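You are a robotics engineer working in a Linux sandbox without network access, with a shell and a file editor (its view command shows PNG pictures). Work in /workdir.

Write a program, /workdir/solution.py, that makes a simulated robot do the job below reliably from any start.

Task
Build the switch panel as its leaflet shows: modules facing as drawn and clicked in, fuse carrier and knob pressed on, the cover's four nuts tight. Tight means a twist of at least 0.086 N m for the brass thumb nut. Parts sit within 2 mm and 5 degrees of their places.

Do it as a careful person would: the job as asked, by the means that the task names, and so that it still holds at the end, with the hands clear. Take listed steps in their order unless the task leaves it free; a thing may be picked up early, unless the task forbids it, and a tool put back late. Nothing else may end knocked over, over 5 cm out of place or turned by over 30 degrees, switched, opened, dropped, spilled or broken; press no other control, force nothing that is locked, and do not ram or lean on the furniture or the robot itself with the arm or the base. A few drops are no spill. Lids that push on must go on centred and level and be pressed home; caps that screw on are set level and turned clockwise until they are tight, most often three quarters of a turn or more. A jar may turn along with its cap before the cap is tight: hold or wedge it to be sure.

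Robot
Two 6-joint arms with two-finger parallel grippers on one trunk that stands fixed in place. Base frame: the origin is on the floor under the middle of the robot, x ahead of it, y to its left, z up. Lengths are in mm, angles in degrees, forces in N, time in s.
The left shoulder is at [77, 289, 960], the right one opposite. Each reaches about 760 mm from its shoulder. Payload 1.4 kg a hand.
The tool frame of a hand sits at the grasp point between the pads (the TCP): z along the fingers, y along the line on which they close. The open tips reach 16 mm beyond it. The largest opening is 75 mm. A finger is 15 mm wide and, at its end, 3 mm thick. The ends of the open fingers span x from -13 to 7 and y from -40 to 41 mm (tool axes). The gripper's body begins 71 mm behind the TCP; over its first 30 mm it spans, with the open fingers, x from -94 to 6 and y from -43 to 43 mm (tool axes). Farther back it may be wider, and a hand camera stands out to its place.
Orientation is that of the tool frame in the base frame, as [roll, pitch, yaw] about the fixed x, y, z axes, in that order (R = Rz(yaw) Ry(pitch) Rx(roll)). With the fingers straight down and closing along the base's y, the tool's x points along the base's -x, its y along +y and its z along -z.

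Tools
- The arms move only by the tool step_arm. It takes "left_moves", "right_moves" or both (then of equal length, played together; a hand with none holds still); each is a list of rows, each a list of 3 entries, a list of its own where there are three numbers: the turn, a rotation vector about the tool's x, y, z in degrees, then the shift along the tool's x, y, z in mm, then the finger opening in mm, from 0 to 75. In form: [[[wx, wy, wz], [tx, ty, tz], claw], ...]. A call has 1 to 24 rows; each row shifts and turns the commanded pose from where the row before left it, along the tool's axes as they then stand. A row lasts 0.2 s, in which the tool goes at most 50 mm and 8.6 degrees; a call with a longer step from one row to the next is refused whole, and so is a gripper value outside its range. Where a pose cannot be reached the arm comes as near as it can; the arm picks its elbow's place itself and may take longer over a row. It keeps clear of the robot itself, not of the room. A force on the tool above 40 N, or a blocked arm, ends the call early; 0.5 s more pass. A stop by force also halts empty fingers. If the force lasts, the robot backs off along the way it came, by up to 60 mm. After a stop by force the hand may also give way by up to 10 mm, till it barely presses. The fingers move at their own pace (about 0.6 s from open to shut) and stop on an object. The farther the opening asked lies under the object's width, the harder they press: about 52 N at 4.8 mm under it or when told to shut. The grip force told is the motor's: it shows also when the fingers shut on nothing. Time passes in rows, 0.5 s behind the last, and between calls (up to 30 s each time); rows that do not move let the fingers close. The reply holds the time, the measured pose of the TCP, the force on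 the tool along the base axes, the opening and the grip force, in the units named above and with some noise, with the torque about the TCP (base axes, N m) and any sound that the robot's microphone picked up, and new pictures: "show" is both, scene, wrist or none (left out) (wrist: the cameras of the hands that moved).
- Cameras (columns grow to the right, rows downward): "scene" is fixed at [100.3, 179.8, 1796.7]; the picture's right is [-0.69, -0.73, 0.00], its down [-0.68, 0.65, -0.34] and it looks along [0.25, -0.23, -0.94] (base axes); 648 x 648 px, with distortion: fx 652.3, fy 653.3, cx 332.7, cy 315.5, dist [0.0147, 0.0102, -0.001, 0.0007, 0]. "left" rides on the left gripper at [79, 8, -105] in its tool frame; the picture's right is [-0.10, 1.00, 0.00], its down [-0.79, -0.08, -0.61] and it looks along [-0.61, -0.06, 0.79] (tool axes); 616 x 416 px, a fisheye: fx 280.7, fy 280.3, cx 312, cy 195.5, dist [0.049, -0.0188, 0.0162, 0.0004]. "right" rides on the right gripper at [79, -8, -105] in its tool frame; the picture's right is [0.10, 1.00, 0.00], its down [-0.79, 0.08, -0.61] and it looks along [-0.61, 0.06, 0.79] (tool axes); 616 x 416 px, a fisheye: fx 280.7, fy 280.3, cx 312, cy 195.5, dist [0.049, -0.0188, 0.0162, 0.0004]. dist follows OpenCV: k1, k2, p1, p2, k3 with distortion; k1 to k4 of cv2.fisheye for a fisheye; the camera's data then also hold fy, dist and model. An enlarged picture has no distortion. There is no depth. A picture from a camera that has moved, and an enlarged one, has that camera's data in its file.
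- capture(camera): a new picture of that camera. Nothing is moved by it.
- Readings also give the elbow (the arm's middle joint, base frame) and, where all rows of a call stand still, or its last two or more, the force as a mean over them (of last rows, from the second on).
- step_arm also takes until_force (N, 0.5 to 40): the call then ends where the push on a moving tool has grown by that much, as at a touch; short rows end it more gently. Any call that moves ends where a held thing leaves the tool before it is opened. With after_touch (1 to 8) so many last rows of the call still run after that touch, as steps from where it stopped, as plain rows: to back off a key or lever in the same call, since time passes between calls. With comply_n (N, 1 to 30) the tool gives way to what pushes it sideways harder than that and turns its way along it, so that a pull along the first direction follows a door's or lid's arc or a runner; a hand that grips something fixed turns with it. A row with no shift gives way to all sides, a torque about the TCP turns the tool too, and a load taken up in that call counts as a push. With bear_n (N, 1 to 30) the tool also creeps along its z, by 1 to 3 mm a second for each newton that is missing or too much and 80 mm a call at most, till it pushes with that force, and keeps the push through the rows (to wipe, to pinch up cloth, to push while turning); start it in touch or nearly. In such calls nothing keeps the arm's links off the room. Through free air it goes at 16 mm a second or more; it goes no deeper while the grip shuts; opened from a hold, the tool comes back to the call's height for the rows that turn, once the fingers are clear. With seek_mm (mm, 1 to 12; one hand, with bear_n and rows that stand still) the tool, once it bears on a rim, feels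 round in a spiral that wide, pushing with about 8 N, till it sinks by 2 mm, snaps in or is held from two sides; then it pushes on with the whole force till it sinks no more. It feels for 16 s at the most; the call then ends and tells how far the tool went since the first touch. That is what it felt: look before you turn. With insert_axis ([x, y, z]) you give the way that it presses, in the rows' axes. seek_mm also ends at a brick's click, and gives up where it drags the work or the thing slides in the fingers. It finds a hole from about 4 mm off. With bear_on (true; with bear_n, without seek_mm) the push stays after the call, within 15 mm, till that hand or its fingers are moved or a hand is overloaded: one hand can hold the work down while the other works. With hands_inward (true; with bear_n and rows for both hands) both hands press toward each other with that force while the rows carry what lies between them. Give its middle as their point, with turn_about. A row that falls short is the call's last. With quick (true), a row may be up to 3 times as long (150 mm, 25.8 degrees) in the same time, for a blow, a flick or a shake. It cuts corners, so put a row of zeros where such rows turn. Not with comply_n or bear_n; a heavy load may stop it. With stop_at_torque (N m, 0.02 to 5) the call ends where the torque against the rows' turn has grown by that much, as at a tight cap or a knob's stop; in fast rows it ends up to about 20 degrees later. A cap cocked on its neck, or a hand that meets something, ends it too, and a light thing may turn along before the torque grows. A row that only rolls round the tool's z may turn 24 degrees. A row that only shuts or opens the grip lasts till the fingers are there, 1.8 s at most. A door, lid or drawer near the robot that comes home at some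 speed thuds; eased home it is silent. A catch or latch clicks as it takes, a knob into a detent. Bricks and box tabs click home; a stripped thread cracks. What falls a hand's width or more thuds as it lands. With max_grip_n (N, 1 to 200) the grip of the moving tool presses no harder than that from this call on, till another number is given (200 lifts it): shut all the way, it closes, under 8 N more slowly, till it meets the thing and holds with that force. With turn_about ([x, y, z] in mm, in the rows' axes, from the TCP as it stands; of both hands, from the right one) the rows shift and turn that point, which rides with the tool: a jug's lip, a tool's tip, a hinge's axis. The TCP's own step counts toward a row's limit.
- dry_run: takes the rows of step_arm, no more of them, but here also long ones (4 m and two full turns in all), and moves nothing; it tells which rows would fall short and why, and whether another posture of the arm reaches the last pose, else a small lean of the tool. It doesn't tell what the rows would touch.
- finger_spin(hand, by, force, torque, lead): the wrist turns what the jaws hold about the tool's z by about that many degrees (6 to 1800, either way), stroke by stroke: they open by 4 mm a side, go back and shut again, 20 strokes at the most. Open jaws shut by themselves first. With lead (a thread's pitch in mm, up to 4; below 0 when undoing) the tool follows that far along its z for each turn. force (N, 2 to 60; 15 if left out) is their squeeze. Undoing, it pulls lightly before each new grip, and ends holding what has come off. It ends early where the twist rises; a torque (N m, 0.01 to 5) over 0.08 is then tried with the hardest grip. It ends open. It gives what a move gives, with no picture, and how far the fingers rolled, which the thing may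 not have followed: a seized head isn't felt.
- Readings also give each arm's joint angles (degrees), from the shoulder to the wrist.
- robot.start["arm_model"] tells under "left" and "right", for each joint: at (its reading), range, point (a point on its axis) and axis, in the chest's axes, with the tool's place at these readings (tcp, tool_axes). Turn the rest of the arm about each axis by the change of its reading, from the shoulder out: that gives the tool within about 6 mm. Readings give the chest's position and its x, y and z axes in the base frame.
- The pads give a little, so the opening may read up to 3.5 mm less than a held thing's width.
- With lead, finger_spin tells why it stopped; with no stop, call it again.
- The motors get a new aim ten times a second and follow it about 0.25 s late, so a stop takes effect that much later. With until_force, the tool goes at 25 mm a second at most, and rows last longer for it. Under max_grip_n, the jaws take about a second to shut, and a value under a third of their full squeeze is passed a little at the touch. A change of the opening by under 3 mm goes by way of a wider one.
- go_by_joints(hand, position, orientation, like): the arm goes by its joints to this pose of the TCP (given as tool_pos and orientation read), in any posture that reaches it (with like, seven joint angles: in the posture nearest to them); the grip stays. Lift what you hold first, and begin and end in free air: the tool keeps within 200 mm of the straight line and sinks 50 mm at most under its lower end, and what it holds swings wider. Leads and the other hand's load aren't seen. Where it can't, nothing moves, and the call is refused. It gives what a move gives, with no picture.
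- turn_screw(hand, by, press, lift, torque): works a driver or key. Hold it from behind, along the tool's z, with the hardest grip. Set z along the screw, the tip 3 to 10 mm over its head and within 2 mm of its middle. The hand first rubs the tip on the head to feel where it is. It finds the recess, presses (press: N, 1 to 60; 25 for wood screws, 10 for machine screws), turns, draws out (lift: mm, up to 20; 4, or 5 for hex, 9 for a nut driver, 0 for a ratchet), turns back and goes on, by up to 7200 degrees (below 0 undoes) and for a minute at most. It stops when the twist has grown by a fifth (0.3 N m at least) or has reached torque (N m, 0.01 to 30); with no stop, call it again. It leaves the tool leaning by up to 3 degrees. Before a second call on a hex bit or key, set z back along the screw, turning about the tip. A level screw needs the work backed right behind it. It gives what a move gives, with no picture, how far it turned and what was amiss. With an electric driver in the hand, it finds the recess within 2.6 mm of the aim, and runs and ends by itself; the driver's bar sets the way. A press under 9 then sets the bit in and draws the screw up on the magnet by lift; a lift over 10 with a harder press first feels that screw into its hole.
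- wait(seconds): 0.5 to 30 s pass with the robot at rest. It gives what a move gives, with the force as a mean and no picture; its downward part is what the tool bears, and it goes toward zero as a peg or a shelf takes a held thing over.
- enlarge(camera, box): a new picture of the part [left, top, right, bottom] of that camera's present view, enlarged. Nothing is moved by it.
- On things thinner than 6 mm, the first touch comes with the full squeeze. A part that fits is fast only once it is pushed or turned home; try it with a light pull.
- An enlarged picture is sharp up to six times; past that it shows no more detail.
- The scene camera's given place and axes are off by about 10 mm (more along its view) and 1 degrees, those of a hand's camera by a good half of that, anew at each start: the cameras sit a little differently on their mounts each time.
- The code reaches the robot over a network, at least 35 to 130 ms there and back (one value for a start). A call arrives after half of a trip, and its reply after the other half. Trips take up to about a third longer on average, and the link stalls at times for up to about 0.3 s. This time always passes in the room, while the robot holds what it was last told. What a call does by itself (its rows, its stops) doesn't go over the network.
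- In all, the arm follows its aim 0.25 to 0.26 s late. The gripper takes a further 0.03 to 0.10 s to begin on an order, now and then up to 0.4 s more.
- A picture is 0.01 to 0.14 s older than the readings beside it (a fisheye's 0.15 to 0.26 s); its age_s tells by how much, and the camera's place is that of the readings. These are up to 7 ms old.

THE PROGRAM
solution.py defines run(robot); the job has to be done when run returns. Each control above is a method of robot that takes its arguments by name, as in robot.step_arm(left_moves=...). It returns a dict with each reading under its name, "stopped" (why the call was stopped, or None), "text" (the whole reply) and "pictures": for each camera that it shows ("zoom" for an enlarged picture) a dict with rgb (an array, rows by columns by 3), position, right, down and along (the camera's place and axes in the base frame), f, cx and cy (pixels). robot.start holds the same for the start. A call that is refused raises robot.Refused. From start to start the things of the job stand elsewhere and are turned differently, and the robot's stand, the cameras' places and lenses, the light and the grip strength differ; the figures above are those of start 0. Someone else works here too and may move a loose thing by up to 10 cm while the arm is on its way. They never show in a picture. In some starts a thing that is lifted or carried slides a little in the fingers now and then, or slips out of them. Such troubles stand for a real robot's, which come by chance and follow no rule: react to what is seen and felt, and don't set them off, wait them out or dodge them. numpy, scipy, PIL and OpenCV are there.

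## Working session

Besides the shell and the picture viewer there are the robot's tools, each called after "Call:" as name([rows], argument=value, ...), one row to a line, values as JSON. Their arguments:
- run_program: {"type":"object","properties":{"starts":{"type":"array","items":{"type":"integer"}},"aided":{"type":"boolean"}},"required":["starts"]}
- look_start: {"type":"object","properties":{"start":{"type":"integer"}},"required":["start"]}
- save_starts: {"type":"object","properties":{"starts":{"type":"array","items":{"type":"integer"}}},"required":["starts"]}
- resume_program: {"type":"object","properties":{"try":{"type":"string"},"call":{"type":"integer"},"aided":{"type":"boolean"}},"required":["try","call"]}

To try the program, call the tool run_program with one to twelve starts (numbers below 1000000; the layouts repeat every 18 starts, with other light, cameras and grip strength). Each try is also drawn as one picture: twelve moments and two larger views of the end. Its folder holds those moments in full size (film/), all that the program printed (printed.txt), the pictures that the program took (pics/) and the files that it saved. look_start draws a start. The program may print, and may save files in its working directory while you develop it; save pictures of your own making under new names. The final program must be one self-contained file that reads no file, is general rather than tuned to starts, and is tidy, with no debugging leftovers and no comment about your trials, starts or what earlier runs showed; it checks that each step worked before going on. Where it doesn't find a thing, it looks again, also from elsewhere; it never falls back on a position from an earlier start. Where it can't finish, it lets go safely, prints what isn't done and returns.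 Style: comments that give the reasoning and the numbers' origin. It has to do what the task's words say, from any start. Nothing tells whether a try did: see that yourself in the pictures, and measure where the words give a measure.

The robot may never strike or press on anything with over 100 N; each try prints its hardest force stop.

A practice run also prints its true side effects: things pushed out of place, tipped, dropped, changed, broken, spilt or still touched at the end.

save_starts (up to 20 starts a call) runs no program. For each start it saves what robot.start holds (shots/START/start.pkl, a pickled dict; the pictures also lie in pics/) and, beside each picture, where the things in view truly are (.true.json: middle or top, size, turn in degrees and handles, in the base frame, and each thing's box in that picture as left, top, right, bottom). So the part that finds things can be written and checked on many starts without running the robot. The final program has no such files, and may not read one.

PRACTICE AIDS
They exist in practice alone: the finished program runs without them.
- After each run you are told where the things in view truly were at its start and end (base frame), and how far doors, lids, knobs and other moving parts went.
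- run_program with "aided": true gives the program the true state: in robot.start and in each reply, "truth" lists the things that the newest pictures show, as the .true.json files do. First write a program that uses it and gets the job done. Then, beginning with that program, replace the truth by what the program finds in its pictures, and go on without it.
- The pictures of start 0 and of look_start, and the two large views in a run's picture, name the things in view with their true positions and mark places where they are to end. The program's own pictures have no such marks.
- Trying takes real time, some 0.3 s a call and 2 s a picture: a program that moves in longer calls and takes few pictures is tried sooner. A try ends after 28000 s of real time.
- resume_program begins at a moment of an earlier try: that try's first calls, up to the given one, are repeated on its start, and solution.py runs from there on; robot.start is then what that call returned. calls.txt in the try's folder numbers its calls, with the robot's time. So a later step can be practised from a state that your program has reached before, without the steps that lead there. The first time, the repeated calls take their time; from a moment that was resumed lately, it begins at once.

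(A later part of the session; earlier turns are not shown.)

```bash
cd /workdir; ls runs/047_start223 runs/047_start223/film; ls runs/047_start223/pics | tail -60 | tr '\n' ' '; ls dev/src; grep -n "def " solution.py | sed -n 1,200p | tail -90
```

```text
runs/047_start223:
calls.txt
film
film.png
pics
printed.txt
solution.py

runs/047_start223/film:
00_0s.png
01_49s.png
02_99s.png
03_156s.png
04_242s.png
05_377s.png
06_578s.png
07_711s.png
08_879s.png
09_1082s.png
10_1332s.png
11_1587s.png
861_zoom.json 861_zoom.png 868_zoom.json 868_zoom.png 876_zoom.json 876_zoom.png 879_zoom.json 879_zoom.png 882_zoom.json 882_zoom.png 887_zoom.json 887_zoom.png 892_left.json 892_left.png 896_zoom.json 896_zoom.png 899_zoom.json 899_zoom.png 904_zoom.json 904_zoom.png 908_zoom.json 908_zoom.png 915_zoom.json 915_zoom.png 922_zoom.json 922_zoom.png 925_zoom.json 925_zoom.png 930_zoom.json 930_zoom.png 934_right.json 934_right.png 937_zoom.json 937_zoom.png 941_zoom.json 941_zoom.png 944_zoom.json 944_zoom.png 949_zoom.json 949_zoom.png 953_zoom.json 953_zoom.png 960_zoom.json 960_zoom.png 965_zoom.json 965_zoom.png 968_zoom.json 968_zoom.png 973_zoom.json 973_zoom.png 981_right.json 981_right.png 983_zoom.json 983_zoom.png 989_zoom.json 989_zoom.png 992_zoom.json 992_zoom.png 995_zoom.json 995_zoom.png a_geom.py
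b_arm.py
c_vision.py
d_models.py
e_scene.py
f_find.py
g_plan.py
g_take.py
h_look.py
i_handle.py
j_job.py
1085:    def __init__(self, view, z, step, without=()):
1096:    def place(self, index):
1099:    def mean(self, name, kernel, doubt=0.15):
1107:def taken(view, things):
1112:def silhouette(view, placed):
1140:def locate_large(view, kind):
1158:def find_large(view, thing):
1183:def right_way_round(view, T):
1192:def blobs(view, room):
1222:    def fallen(self):
1225:    def rivals(self, other):
1232:def attitudes(kind, upset):
1242:    def __init__(self, view, point, kinds):
1256:    def try_out(self, kind, R):
1275:    def check(self, guess):
1282:    def rate(self, kind, model, T, spread):
1290:        def share(values, mask=inner):
1315:def look_alike(view, thing):
1327:def agreed(inspections):
1350:def box(low, high, T=np.eye(4)):
1356:def boxes_of(thing, T=None):
1360:def corners_of(thing, T=None):
1370:    def __init__(self):
1376:    def learn(self, view):
1385:    def bare_round(self, points):
1390:    def on_table(self, x, y, margin=0.0):
1395:    def holds(self, point, margin=0.0):
1398:    def boxes(self):
1411:def hand_balls(opening):
1425:    def __init__(self, scene, room):
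1429:    def obstacles(self, hand, but=None, parked=True):
1443:    def balls(self, hand, q, opening, load=None):
1457:    def gaps(self, hand, q, opening, boxes, load=None):
1468:    def costs(self, hand, stages, opening, boxes):
1485:    def blind(self, hand, tools, point):
1491:    def route(self, hand, goal, opening):
1501:        def risk(places):
1507:        def slack(stops):
1517:        def inward(T, distance):
1542:    def viewpoint(self, hand, point, turned=0.0, unlike=()):
1560:def parking(hand):
1576:def tip_pose(R, x, y, z):
1582:def standoff(T):
1588:def grasps(kind):
1600:def opening_for(width, slant=0):
1605:def oddness(variant):
1614:def varied(kind, skew, cant, inset, aside):
1626:def holds(kind):
1638:def relay(thing):
1663:    def grasp_costs(self, hand, thing, poses, openings, lift=30):
1671:    def pick_costs(self, hand, thing):
1682:    def seat_costs(self, hand, thing, T, depth):
1691:    def strokes(self, hand, nut, T):
1701:    def at_seat(self, thing):
1711:    def handiest(self, T):
1715:    def best_move(self, hand, thing, picks, put, T, turns=None):
1726:    def free_spots(self, thing, count=12):
1744:    def plan(self, things, T, depth):
1778:    def plan_righting(self, thing):
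1785:        def ease(hand, height):
1831:    def __init__(self, robot):
1838:    def travel(self, hand, T):
1845:    def go(self, hand, q):
1852:    def park(self, hand):
1857:    def look(self, hand, points=None, margin=15.0):
1871:    def look_at(self, hand, point, **how):
1879:    def nearer(self, point):
1883:    def check_fingers(self, hand):
1888:    def bearings(self, view):
1906:    def calibrate(self):
1929:    def missing_parts(self):
1932:    def examine(self, hand, point, earlier=()):
1939:        def fitted(guess):
1956:    def adopt(self, hand, guess, confirmed):
1971:    def unexplained(self, point):
1975:    def take_stock(self, view, near, tops):
1977:        def distance(point):
1994:    def search(self, wanted):
1996:        def distance(place):
2081:    def sight(self, hand, things, points, margin=20.0):
2103:    def make_sure(self, view, thing):
2116:    def align(self, hand, goal, things, points, within, lever=0.0):
2129:    def reach(self, hand, things, tool, opening):
2146:    def shut(self, hand, thing, width, grip=FULL_GRIP):
2151:    def pick(self, move):
2163:    def let_go(self, hand, parent, spread):
2169:    def set_down(self, hand, T):
2190:    def bring(self, hand, seat, fitting):
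2194:        def goal():
2197:        def points():
```

```bash
cd /workdir; cat dev/sheet.py; n=$(grep -n "def fit(" solution.py | cut -d: -f1); sed -n "$((n-130)),$((n+130))p" solution.py
```

```text
import sys,glob,cv2,numpy as np,os
d=sys.argv[1];a,b=int(sys.argv[2]),int(sys.argv[3]);S=int(sys.argv[4]) if len(sys.argv)>4 else 200
fs=sorted((int(os.path.basename(f).split('_')[0]),f) for f in glob.glob(f'/workdir/runs/{d}/pics/*.png'))
ims=[]
for n,f in fs:
    if a<=n<=b:
        im=cv2.resize(cv2.imread(f),(S,S),interpolation=cv2.INTER_AREA);im=(255*(im/255)**.7).astype(np.uint8)
        cv2.putText(im,os.path.basename(f)[:-4],(2,12),0,.42,(0,255,255));ims.append(im)
k=1400//S;ims+=[ims[0]*0]*(-len(ims)%k)
cv2.imwrite('/workdir/dev/v/a.png',np.vstack([np.hstack(ims[i:i+k]) for i in range(0,len(ims),k)]));print(len(ims))bash: 1021
2382: arithmetic syntax error in expression (error token is "2382")
```

```bash
cd /workdir; sed -n 2070,2546p solution.py
```

```text
            "carrier": Fitting(13, 0, 5.5, 0.7, rim=9.5, force=12, top=22)}
# Where else to aim (mm ahead and aside) if a part does not go in; its lead-in forgives about 1.4 mm.
TRIES = [(0, 0), (1.5, 0), (-1.5, 0), (0, 1.5), (0, -1.5), (2.5, 1), (-2.5, -1), (2.5, -1), (-2.5, 1)]
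# How a module may stand in its slot: home, half-way in, or tipped till its flange meets the deck.
STANCES = ([shift(), shift(z=13)] + [pose(turn("x", 27 * way), (0, 5.4 * way, 13)) for way in (-1, 1)]
           + [pose(turn("y", 26 * way), (-5.4 * way, 0, 13)) for way in (-1, 1)])


class Handler(Lookout):
    """Handles one thing at a time, with a close look before and after each move."""

    def sight(self, hand, things, points, margin=20.0):
        """Put these things right from one close picture of the points."""
        if self.base in things and things[-1].kind == "nut":
            margin = 45  # at the cover's corners it takes the nearest modules to tell where the base is
        view = self.look(hand, None if np.ptp(points, axis=0).max() > 200 else points, margin)
        for thing in things:
            # While other things hide it, its neighbours guide the hand.
            if thing.parent is None and thing is not self.base and view.screened(thing):
                near = [other for other in self.scene.known
                        if other is self.base or other is not thing and view.shows(other) > 0.3]
                if sum(view.track(other, 0.65) for other in near):
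                    continue
            if thing.fallen:  # its edges tell its pose less well, so it must not have much say about the arm's
                self.scene.loosen(thing, (1.5, 1.5, 3, 3))
            if not view.track(thing) and not (thing.parent is hand and view.screened(thing)):
                self.scene.loosen(thing, (4, 4, 3, 3) if thing.parent is hand
                                  else (4, 4, 6, 6) if thing.parent or thing.fallen else (4, 0, 0, 3))
                if not view.track(thing, 0.65):
                    raise Trouble(f"the {thing.kind} is not where it should be")
            if thing.kind in WIDTH and thing.parent is None and not thing.fallen:
                self.make_sure(view, thing)

    def make_sure(self, view, thing):
        """A module that is clicked in stays in, so its kind and facing are checked once more from close by."""
        kind, yaw = look_alike(view, thing) or (None, 0)
        others, T = [other for other in self.scene.things if other.kind == kind], thing.T @ flat(0, 0, 0, yaw)
        if not others:
            return
        if kind != thing.kind:  # if all of that kind seem to be known, one of them is mistaken too
            for mistaken in [thing] + others * all(other.known for other in others):
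                self.scene.lose(mistaken)
            thing = next(other for other in others if not other.known)
        self.scene.put(thing, T, None, (1.5, 0.1, 0.1, 2))
        raise Trouble(f"a {kind} was mistaken")

    def align(self, hand, goal, things, points, within, lever=0.0):
        """Lower the tool to the pose goal() till a picture shows that it stands there.

        Gives how much higher it stands than it should.
        """
        for attempt in range(6):
            hand.lower(goal(), within, lever)
            self.sight(hand, things, points())
            miss, swing = hand.T[:3, 3] - goal()[:3, 3], np.radians(yaw_of(hand.T @ inv(goal())))
            if np.linalg.norm([*miss[:2], lever * swing]) < within * (1 + attempt / 4) and abs(miss[2]) < 3:
                return miss[2] - hand.short[2]
        raise Trouble(f"the {hand.side} hand does not come to rest where it should")

    def reach(self, hand, things, tool, opening):
        """Bring the open fingers round the last of the things; tool is their pose in its axes."""
        thing = things[-1]
        tips = apply(thing.T @ tool, [(x, y * opening / 2, FINGER_TIP)
                                      for x in (FINGER_SLICES[0][1], FINGER_FRONT) for y in (-1, 1)])
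        closing = (thing.T @ tool)[:3, 1]
        # They wait just above the thing, and then come down square to the line along which they close.
        rise = unit(UP - closing * closing[2]) * (corners_of(thing)[:, 2].max() + 4 - tips[:, 2].min())
        hand.set_claw(opening)
        self.travel(hand, standoff(thing.T @ tool))
        self.scene.loosen(things[0], (1.5, 0, 0, 1.5))
        self.sight(hand, things, corners_of(thing), 35)
        high = self.align(hand, lambda: shift(*rise) @ thing.T @ tool, things, lambda: corners_of(thing), 2.5)
        hand.slide(-rise - high * UP)
        if hand.short[2] > 2.5:  # friction has held the arm up
            hand.slide(-hand.short[2] * UP)

    def shut(self, hand, thing, width, grip=FULL_GRIP):
        hand.set_claw(0, grip)
        if abs(hand.width + 1 - width) > 3:  # the pads give by about a millimetre
            raise Trouble(f"the fingers did not close on the {thing.kind}")

    def pick(self, move):
        hand, thing = move.hand, move.thing
        self.reach(hand, [thing], move.reach, move.opening)
        if not np.allclose(move.reach, move.grasp):  # a quick grip can flick a thing that stands askew away
            hand.set_claw(0, 7)
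            hand.play([hand.aim] * 6)
        self.shut(hand, thing, move.width)
        thing.origin = thing.T if thing.parent is None else thing.origin
        self.scene.put(thing, thing.T @ move.reach @ inv(move.grasp), hand, (1.5, 1, 2, 3))
        hand.slide((0, 0, 30))
        self.sight(hand, [thing], corners_of(thing))

    def let_go(self, hand, parent, spread):
        thing = self.scene.held(hand)
        hand.set_claw(hand.width + 1 + (LOOSE / 2 if thing is self.cover else LOOSE))  # the rockers' keys are near
        self.scene.put(thing, thing.T, parent, spread)
        hand.lift(38 if thing.fallen else 30)

    def set_down(self, hand, T):
        """Put the held thing on the table at the pose T."""
        thing = self.scene.held(hand)
        self.travel(hand, standoff(T @ inv(thing.local)))
        self.scene.loosen(thing, (0.3, 0.3, 0.5, 0.5))
        self.bearings(self.look(hand))
        if T is not thing.origin and self.room.bare_round(T[:3, 3]) < 18:
            raise Trouble(f"the place for the {thing.kind} is not free")
        with contextlib.suppress(Trouble):  # however it sits in the fingers, it is better off on the table
            self.sight(hand, [thing], corners_of(thing))
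        thing.moves += 1
        hand.lower(shift(z=12) @ T @ inv(thing.local), 3)
        with contextlib.suppress(Trouble):
            hand.slide((0, 0, -15))  # the arm is so soft that 3 mm too far make only 2 N
        self.let_go(hand, None, (0, 0, 0, 0))
        if not thing.fallen:
            self.scene.put(thing, flat(*T[:3, 3], yaw_of(T)), None, (4, 0.1, 0.1, 4))
            with contextlib.suppress(Trouble):
                return self.sight(hand, [thing], corners_of(thing))
        self.scene.lose(thing)  # it may have rocked or rolled on, and a fallen one's marks have not been seen yet

    def bring(self, hand, seat, fitting):
        """Hold a thing over its seat on the base; gives its height over the seat."""
        thing = self.scene.held(hand)

        def goal():
            return shift(z=fitting.hover) @ self.base.T @ seat @ inv(thing.local)

        def points():
            self.scene.loosen(thing, (0.2, 0.2, 0.3, 0.3))
            return np.r_[corners_of(thing), corners_of(thing, self.base.T @ seat)]

        lever = 0.8 * thing.model.radius if SYMMETRY[thing.kind] else 0
        return fitting.hover + self.align(hand, goal, [self.base, thing], points, fitting.within, lever)

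    def offset(self, hand, thing, seat):
        """Where a picture shows a thing to be, in the axes of its seat."""
        self.scene.loosen(thing, (0.4, 1, 1, 1))
        self.scene.loosen(self.base, (0.5, 0, 0, 0.2))
        self.sight(hand, [self.base, thing], corners_of(thing), 25)
        return inv(self.base.T @ seat) @ thing.T

    def set_in(self, hand, seat):
        """Lower the held thing into its seat and let it go there."""
        thing = self.scene.held(hand)
        fitting, aim = FITTINGS[thing.kind], seat
        self.travel(hand, shift(z=fitting.hover + 20) @ self.base.T @ seat @ inv(thing.local))
        self.scene.loosen(thing, (0.5, 0.5, 1, 1))
        view = self.look(hand)
        self.bearings(view)
        if thing is self.cover:
            view.track(thing)
        # A picture tells a small part's distance only to a few millimetres. Once the part stands on
        # the rim its height is known, and that settles it. A nut sinks so little that only the joints
        # can tell, and only by comparison, so it is first stood on its stud's top on purpose.
        nut, highest = thing.kind == "nut", -np.inf
        for ahead, aside in [(0, 4.5)] * nut + [(0, 0)] + TRIES[:9 if nut else 4]:
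            axes = unit((inv(self.base.T @ aim) @ hand.T)[:2, :2].T)
            hand.slide((0, 0, fitting.depth - self.bring(hand, aim @ shift(*[ahead, aside] @ axes), fitting)))
            if fitting.force:
                hand.bear(fitting.force)
            place, height = self.offset(hand, thing, aim)[:3, 3], (forward(hand.sign, hand.q) @ [0, 0, 10, 1])[2]
            highest = max(highest, height)
            strayed = apply(inv(seat) @ aim, place)[:2]
            if place[2] < fitting.entered and (height < highest - 1.6 if nut
                                               else np.linalg.norm(strayed) < 2.8 or fitting.rim):
                thing.seat = seat
                if fitting.catch:
                    hand.bear(fitting.catch)
                return
            if fitting.rim:
                ray = place - apply(inv(self.base.T @ aim), (hand.T @ hand.eye)[:3, 3])
                aim = aim @ shift(*ray / ray[2] * np.clip(place[2] - fitting.rim, -3, 3))
            else:  # a larger one shows well how far it strays on its way down, and that is much alike each time
                aim = aim @ shift(*np.clip(-0.6 * strayed, -2.5, 2.5))
            hand.slide((0, 0, fitting.hover - fitting.depth))
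        raise Trouble(f"the {thing.kind} does not go in")

    def seated(self, hand, thing):
        """Where a thing that is in its seat stands. The seat holds it sideways, so only its height is sought."""
        self.scene.put(thing, self.base.T @ thing.seat, self.base, (0.3, 4, 1.5, 1))
        return self.offset(hand, thing, thing.seat)

    def stance(self, hand, thing):
        """The same for a thing that may have tipped over in its seat."""
        seat, shares = self.base.T @ thing.seat, []
        view = self.look(hand, corners_of(thing, seat), 35)
        for off in STANCES if thing.kind in WIDTH else STANCES[:1]:
            self.scene.put(thing, seat @ off, self.base, (0.7, 4, 2, 1))
            shares.append(view.fit(thing).share)
        self.scene.put(thing, seat @ STANCES[np.argmax(shares)], self.base, (0.7, 4, 2, 1))
        return self.offset(hand, thing, thing.seat)

    def press(self, hand, thing):
        """Press a thing home with the fingertips; the cover needs that only if it hangs."""
        fitting, R = FITTINGS[thing.kind], hand.T[:3, :3]
        across = abs((R.T @ thing.T[:3, 0])[1]) > 0.7
        off = self.seated(hand, thing) if thing is self.cover else self.offset(hand, thing, thing.seat)
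        # A catch takes at about 15 N, and the last millimetre is too little to be seen for certain.
        # So a thing counts as home only after a press that found it nearly there.
        firm = thing is self.cover
        for attempt, force in enumerate((18, 18, 20, 24, 24, 0)):
            tops = corners_of(thing, off)[:, 2] - corners_of(thing, np.eye(4))[:, 2]
            # The knob's shaft keeps it centred. If it seems off centre, its distance is misjudged, and so its height.
            error = min(2.0, np.linalg.norm(off[:2, 3])) if thing.kind == "knob" else 0.0
            if firm and off[2, 3] < 1.5 + error and tops.max() < 2.5 + error:
                return
            if not force or tilt_of(off) > 12:
                break
            firm = firm or off[2, 3] < 4.5
            # A thing that stands cocked is pressed on its high side.
            cocked = attempt > 0 and np.ptp(tops) > 2
            spot = corners_of(thing, np.eye(4))[tops.argmax(), :2] * [0.3, 0.65] * cocked
            if thing is self.cover:
                spot = np.sign(off[2, :2] + 1e-9) * [118, 40]
            hand.set_claw(4 if cocked else fitting.spread[int(across)])
            high = self.align(hand, lambda: tip_pose(R, *apply(thing.T, (*spot, fitting.top + 7))), [self.base, thing],
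                              lambda: corners_of(thing), 2.5)
            hand.slide((0, 0, -7 - high - (inv(self.base.T @ thing.seat) @ thing.T)[2, 3]))
            hand.bear(force)
            hand.lift(27)
            off = self.seated(hand, thing)
        raise Trouble(f"the {thing.kind} does not go home")


# ----------------------------------------------------------------------------------------------
# The job
# ----------------------------------------------------------------------------------------------

# A nut that is set on its stud stands 5 mm over the cover, and comes down 0.8 mm with each turn (M5).
THREAD, LEAD = 5.0, 0.8
# Under this grip a nut follows the fingers while it runs free, and slips at about 0.2 N m.
SPIN_GRIP = 30
# The task asks for 0.086 N m. The joints' friction shows in the reading with up to 0.1 N m.
TIGHT = 0.3

STEPS = ([(kind, shift(x, y, DECK - BODY)) for kind, x, y in LEAFLET] + [("cover", shift(z=DECK))]
         + [("nut", shift(x, y, DECK + COVER_THICKNESS)) for x, y in STUDS]
         + [("knob", shift(3 * PITCH, ROW, DECK + 10)), ("carrier", shift(-3.5 * PITCH, ROW, DECK + 0.5))])


class Job(Handler):
    """The leaflet's steps, and what to do when one goes wrong."""

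    def __init__(self, robot):
        super().__init__(robot)
        # A step fails by its own checks, by a refused call, or where a picture leaves nothing to reckon with.
        self.failures = (Trouble, robot.Refused, ValueError, IndexError, cv2.error)

    def survey(self):
        if not self.base.known:
            self.calibrate()
        with contextlib.suppress(Trouble):  # what is still missing is looked for again when its turn comes
            self.search(self.scene.things)

    def clear_gap(self):
        """No finger fits round a nut that stands between the base and the plinth. So the base, while it is
        still empty, is drawn forward a little, and the nut is put where there is room."""
        home = self.base.origin = self.base.T if self.base.origin is None else self.base.origin
        for nut in self.at_hand("nut"):
            along, across, _ = np.abs(apply(inv(home), nut.T[:3, 3]))
            if along < 140 and across < 120 and nut.T[0, 3] > home[0, 3] and not self.room.holds(nut.T[:3, 3], 25):
                # At a lean of 31 degrees the fingers' slanting backs pass the plinth, and their fronts need 40 mm.
                self.draw_base(home[0, 3] + across - 125)
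                self.check_on(nut)
                if not nut.known:
                    raise Trouble("the nut behind the base is gone")
                tool, width = tip_pose(turn("y", -31) @ DOWN, *nut.T[:3, 3] + (-3, 0, 5)), GRIPS["nut"][1]
                hand, grasp, self.busy = self.planner.handiest(tool), inv(nut.T) @ tool, nut
                self.pick(Move(0, hand, nut, grasp, opening_for(width), grasp, width, None))
                nut.origin = None
                self.put_back(hand)

    def draw_base(self, x):
        """Draw the base up to this distance from the robot, with a finger in each of the two middle wide slots."""
        side = np.sign(self.base.T[0, 1])
        tool = flat(0, -ROW, 0, 90 * side) @ tip_pose(turn("y", -10) @ DOWN, 0, 0, DECK - 11)
        for _ in range(3):
            left, way = self.base.T[0, 3] - x, -side * self.base.T[:3, 1]
            if left < 4:
                return
            hand = self.planner.handiest(self.base.T @ tool)
            self.reach(hand, [self.base], tool, 30)
            hand.shove(way, left + 12)  # the fingers have that much play in the slots
            hand.lift(45)
            self.base.local = shift(*way * left) @ self.base.T
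            self.scene.loosen(self.base, (5, 0, 0, 2))
            self.bearings(self.look(hand))

    def at_hand(self, kind):
        """The things of this kind to choose from; one that has gone astray is found and dealt with first."""
        things = [thing for thing in self.scene.things if thing.kind == kind]
        lost = [thing for thing in things if thing.lost and not thing.known]
        if lost or not any(thing.known for thing in things):
            self.search(lost or things[:1])
        known = [thing for thing in things if thing.known]
        return [thing for thing in known if thing.fallen or thing.T[2, 3] > TABLE + 5][:1] or known

    def fetch(self, kind, seat):
        """Get a thing of this kind into a hand that can bring it to the seat; gives hand and seat."""
        for _ in range(8):
            things = self.at_hand(kind)
            if things[0].fallen:
                move, direct = self.planner.plan_righting(things[0]), False
            else:
                move, direct = self.planner.plan(things, self.base.T @ seat, FITTINGS[kind].release)
            seat_turned, self.busy = inv(self.base.T) @ move.target, move.thing
            self.pick(move)
            if direct:
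                return move.hand, seat_turned
            self.set_down(move.hand, move.target)
        raise Trouble(f"no hand can bring the {kind} to its place")

    def fit(self, kind, seat):
        """Put a thing of this kind in its seat and make it fast there; goes on from an earlier attempt."""
        thing = next((thing for thing in self.scene.known if thing.kind == kind and thing.parent is self.base), None)
        if thing is None:
            hand, seat = self.fetch(kind, seat)
            thing = self.scene.held(hand)
            self.set_in(hand, seat)
            if kind == "nut":  # a first turn lets the thread take, so that the nut stays when it is let go
                self.stroke(hand, self.base.T @ seat @ shift(z=THREAD - 1),
                            inv(self.base.T @ seat @ shift(z=THREAD)) @ hand.T, 0, 30)
            self.let_go(hand, self.base, (0.5, 5, 2, 1))
        elif kind != "nut":
            hand, grasp, _ = self.planner.at_seat(thing)
            self.travel(hand, standoff(self.base.T @ thing.seat @ grasp))
            self.bearings(self.look(hand))
        if kind == "nut":
            self.screw_down(thing)
        else:
            self.press(hand, thing)
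        if thing is self.cover:  # it has a millimetre of play on the studs
            thing.seat = flat(*thing.local[:2, 3], DECK, yaw_of(thing.local))
            thing.model.edges["rim_step"][:] = ANY  # its edges now show against all sorts of things
        self.scene.fix(thing, thing.seat)
        self.base.looks = "filled base" if self.cover in self.scene.things else "panel"

    def stroke(self, hand, T, grasp, start, end, pace=1.0, **options):
        """Turn the tool clockwise about a nut at pose T, from one angle to another."""
        angles = np.linspace(start, end, 2 + int(abs(end - start) / (7.5 * pace)))
        hand.follow([hand.reading(T @ flat(0, 0, 0, -angle) @ grasp) for angle in angles], pace, **options)

    def screw_down(self, nut):
        """Turn a nut stroke by stroke till it is down and tight, with a look before each new grip."""
        def place():
            return self.base.T @ nut.seat @ shift(z=max(0.0, THREAD - LEAD * nut.turned / 360))

        def angle_now():
            return stroke / 2 - wrap(yaw_of(inv(place()) @ hand.T @ inv(grasp)) + stroke / 2)

        hand, grasp, stroke = self.planner.at_seat(nut)
        width = GRIPS["nut"][1]
        self.scene.put(nut, place(), self.base, (0.15, 0.7, 0.1, 0.1))
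        self.reach(hand, [self.base, nut], grasp, opening_for(width))
        while nut.turned < 1.6 * 360 * THREAD / LEAD:
            hand.follow([hand.reading(place() @ grasp)])
            self.shut(hand, nut, width, SPIN_GRIP)
            first, tight = angle_now(), False
            if nut.turned + stroke < 0.85 * 360 * THREAD / LEAD:
                self.stroke(hand, place(), grasp, 0, stroke)
            else:
                tight = self.tighten(hand, place(), grasp, stroke)
            last = angle_now()
            nut.turned += last - first
            hand.set_claw(opening_for(width))
            if tight:
                hand.lift(24)
                return hand.fall_in_step()
            self.stroke(hand, place(), grasp, last, 0, 2.0)
            hand.fall_in_step()
            self.scene.put(nut, place(), self.base, (0.15, 0.7, 0.1, 0.1))
            self.scene.loosen(self.base, (0.5, 0, 0, 0.2))
            self.sight(hand, [self.base, nut], corners_of(nut))
        raise Trouble("the nut does not get tight")

    def tighten(self, hand, T, grasp, stroke):
        """A stroke in short steps, feeling the twist after each; tells whether the nut got tight."""
        angle, step, grip = 0, 12, SPIN_GRIP
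        while angle < stroke:
            self.stroke(hand, T, grasp, angle, min(stroke, angle + step), max_grip_n=grip)
            angle += step
            if hand.moment[2] > TIGHT and grip == FULL_GRIP:
                return True
            if hand.moment[2] > TIGHT / 2.3:
                step, grip = 3, FULL_GRIP
        return False

    def put_back(self, hand):
        """Stand the held thing where it came from, or at the free spot that suits the grasp best."""
        thing = self.scene.held(hand)
        spots = [] if thing is self.cover else self.planner.free_spots(thing)
        places = ([thing.origin] * (thing.origin is not None)
                  + [flat(*spot, yaw) for spot in spots for yaw in range(0, 360, 30)])
        tools = np.array(places) @ inv(thing.local)
        cost = self.planner.costs(hand, [tools, standoff(tools)], hand.width + LOOSE, self.planner.obstacles(hand))
        self.set_down(hand, places[cost.argmin()])

    def recover(self):
        """After some trouble: hands free and clear, and a fresh look at the thing in question."""
        for hand in self.scene.hands:
            if hand in self.parked:
                continue
            self.planner.mishaps.append(hand.T)
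            hand.forget_lag()
            thing = self.scene.held(hand)
            if thing is not None and hand.width < 0.6 * min(size for size in GRIPS[thing.kind][1:] if size):
                self.scene.lose(thing)
            elif thing is not None and thing.kind == "nut" and thing.seat is not None:
                self.scene.put(thing, thing.T, self.base, (0.5, 2, 1, 1))
            if not hand.in_step:
                hand.fall_in_step()
            if self.scene.held(hand) is None and hand.pinches:
                hand.set_claw(hand.width + 1 + LOOSE)
            with contextlib.suppress(Trouble):
                hand.slide((0, 0, 35))
            if self.scene.held(hand) is not None:
                self.put_back(hand)
        if self.busy is not None and self.busy.known:
            self.check_on(self.busy)

    def check_on(self, thing):
        """Look at a thing from above; it has to be sought anew if it is not where it was, or not in its seat."""
        hand = self.nearer(thing.T[:3, 3])[0]
        hand.set_claw(75)
        view = self.look_at(hand, thing.T[:3, 3])
        if view is not None:
            self.bearings(view)
        if thing.parent is None:
            there = view is not None and thing.known and not thing.fallen and view.track(thing, 0.7)
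            there = there and (thing is self.cover or self.look(hand, corners_of(thing)).track(thing, 0.7))
        else:
            there = view is None or thing.turned > 360  # the thread holds a nut that is a turn down
            with contextlib.suppress(Trouble):
                off = np.eye(4) if there else self.stance(hand, thing)
                # Pressing only wedges a module that has tipped; it is taken out like a fallen one.
                if thing.kind in WIDTH and tilt_of(off) > 12:
                    thing.fallen, thing.model, thing.seat = True, part_model(thing.kind, True), None
                    return self.scene.put(thing, thing.T, None, (1, 1, 2, 2))
                there = np.linalg.norm(apply(off, UP * 10)[:2]) < 4 and tilt_of(off) < 20
        if not there:
            self.scene.lose(thing)

    def attempt(self, step, *arguments):
        """Do a step, putting things right and trying again if it goes wrong; tells whether it is done."""
        self.planner.mishaps, self.busy = [], None
        for attempt in range(8):
            try:
                if attempt:
                    self.recover()
                step(*arguments)
                return True
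            except self.failures as trouble:
                print(f"Trouble: {trouble}")
                if isinstance(trouble, NotFound):
                    break
        return False

    def finish(self):
        """Put down what is held and take the hands away."""
        for _ in range(3):
            with contextlib.suppress(*self.failures):
                if any(self.scene.held(hand) or hand.pinches for hand in self.scene.hands):
                    self.recover()
                for hand in self.scene.hands:
                    self.park(hand)
                return


def run(robot):
    job, left = Job(robot), list(STEPS)
    if job.attempt(job.survey):
        job.attempt(job.clear_gap)
        while left and job.attempt(job.fit, *left[0]):
            left.pop(0)
    job.finish()
    print("Not fitted: " + ", ".join(kind for kind, _ in left) if left else "The panel is built.")
```

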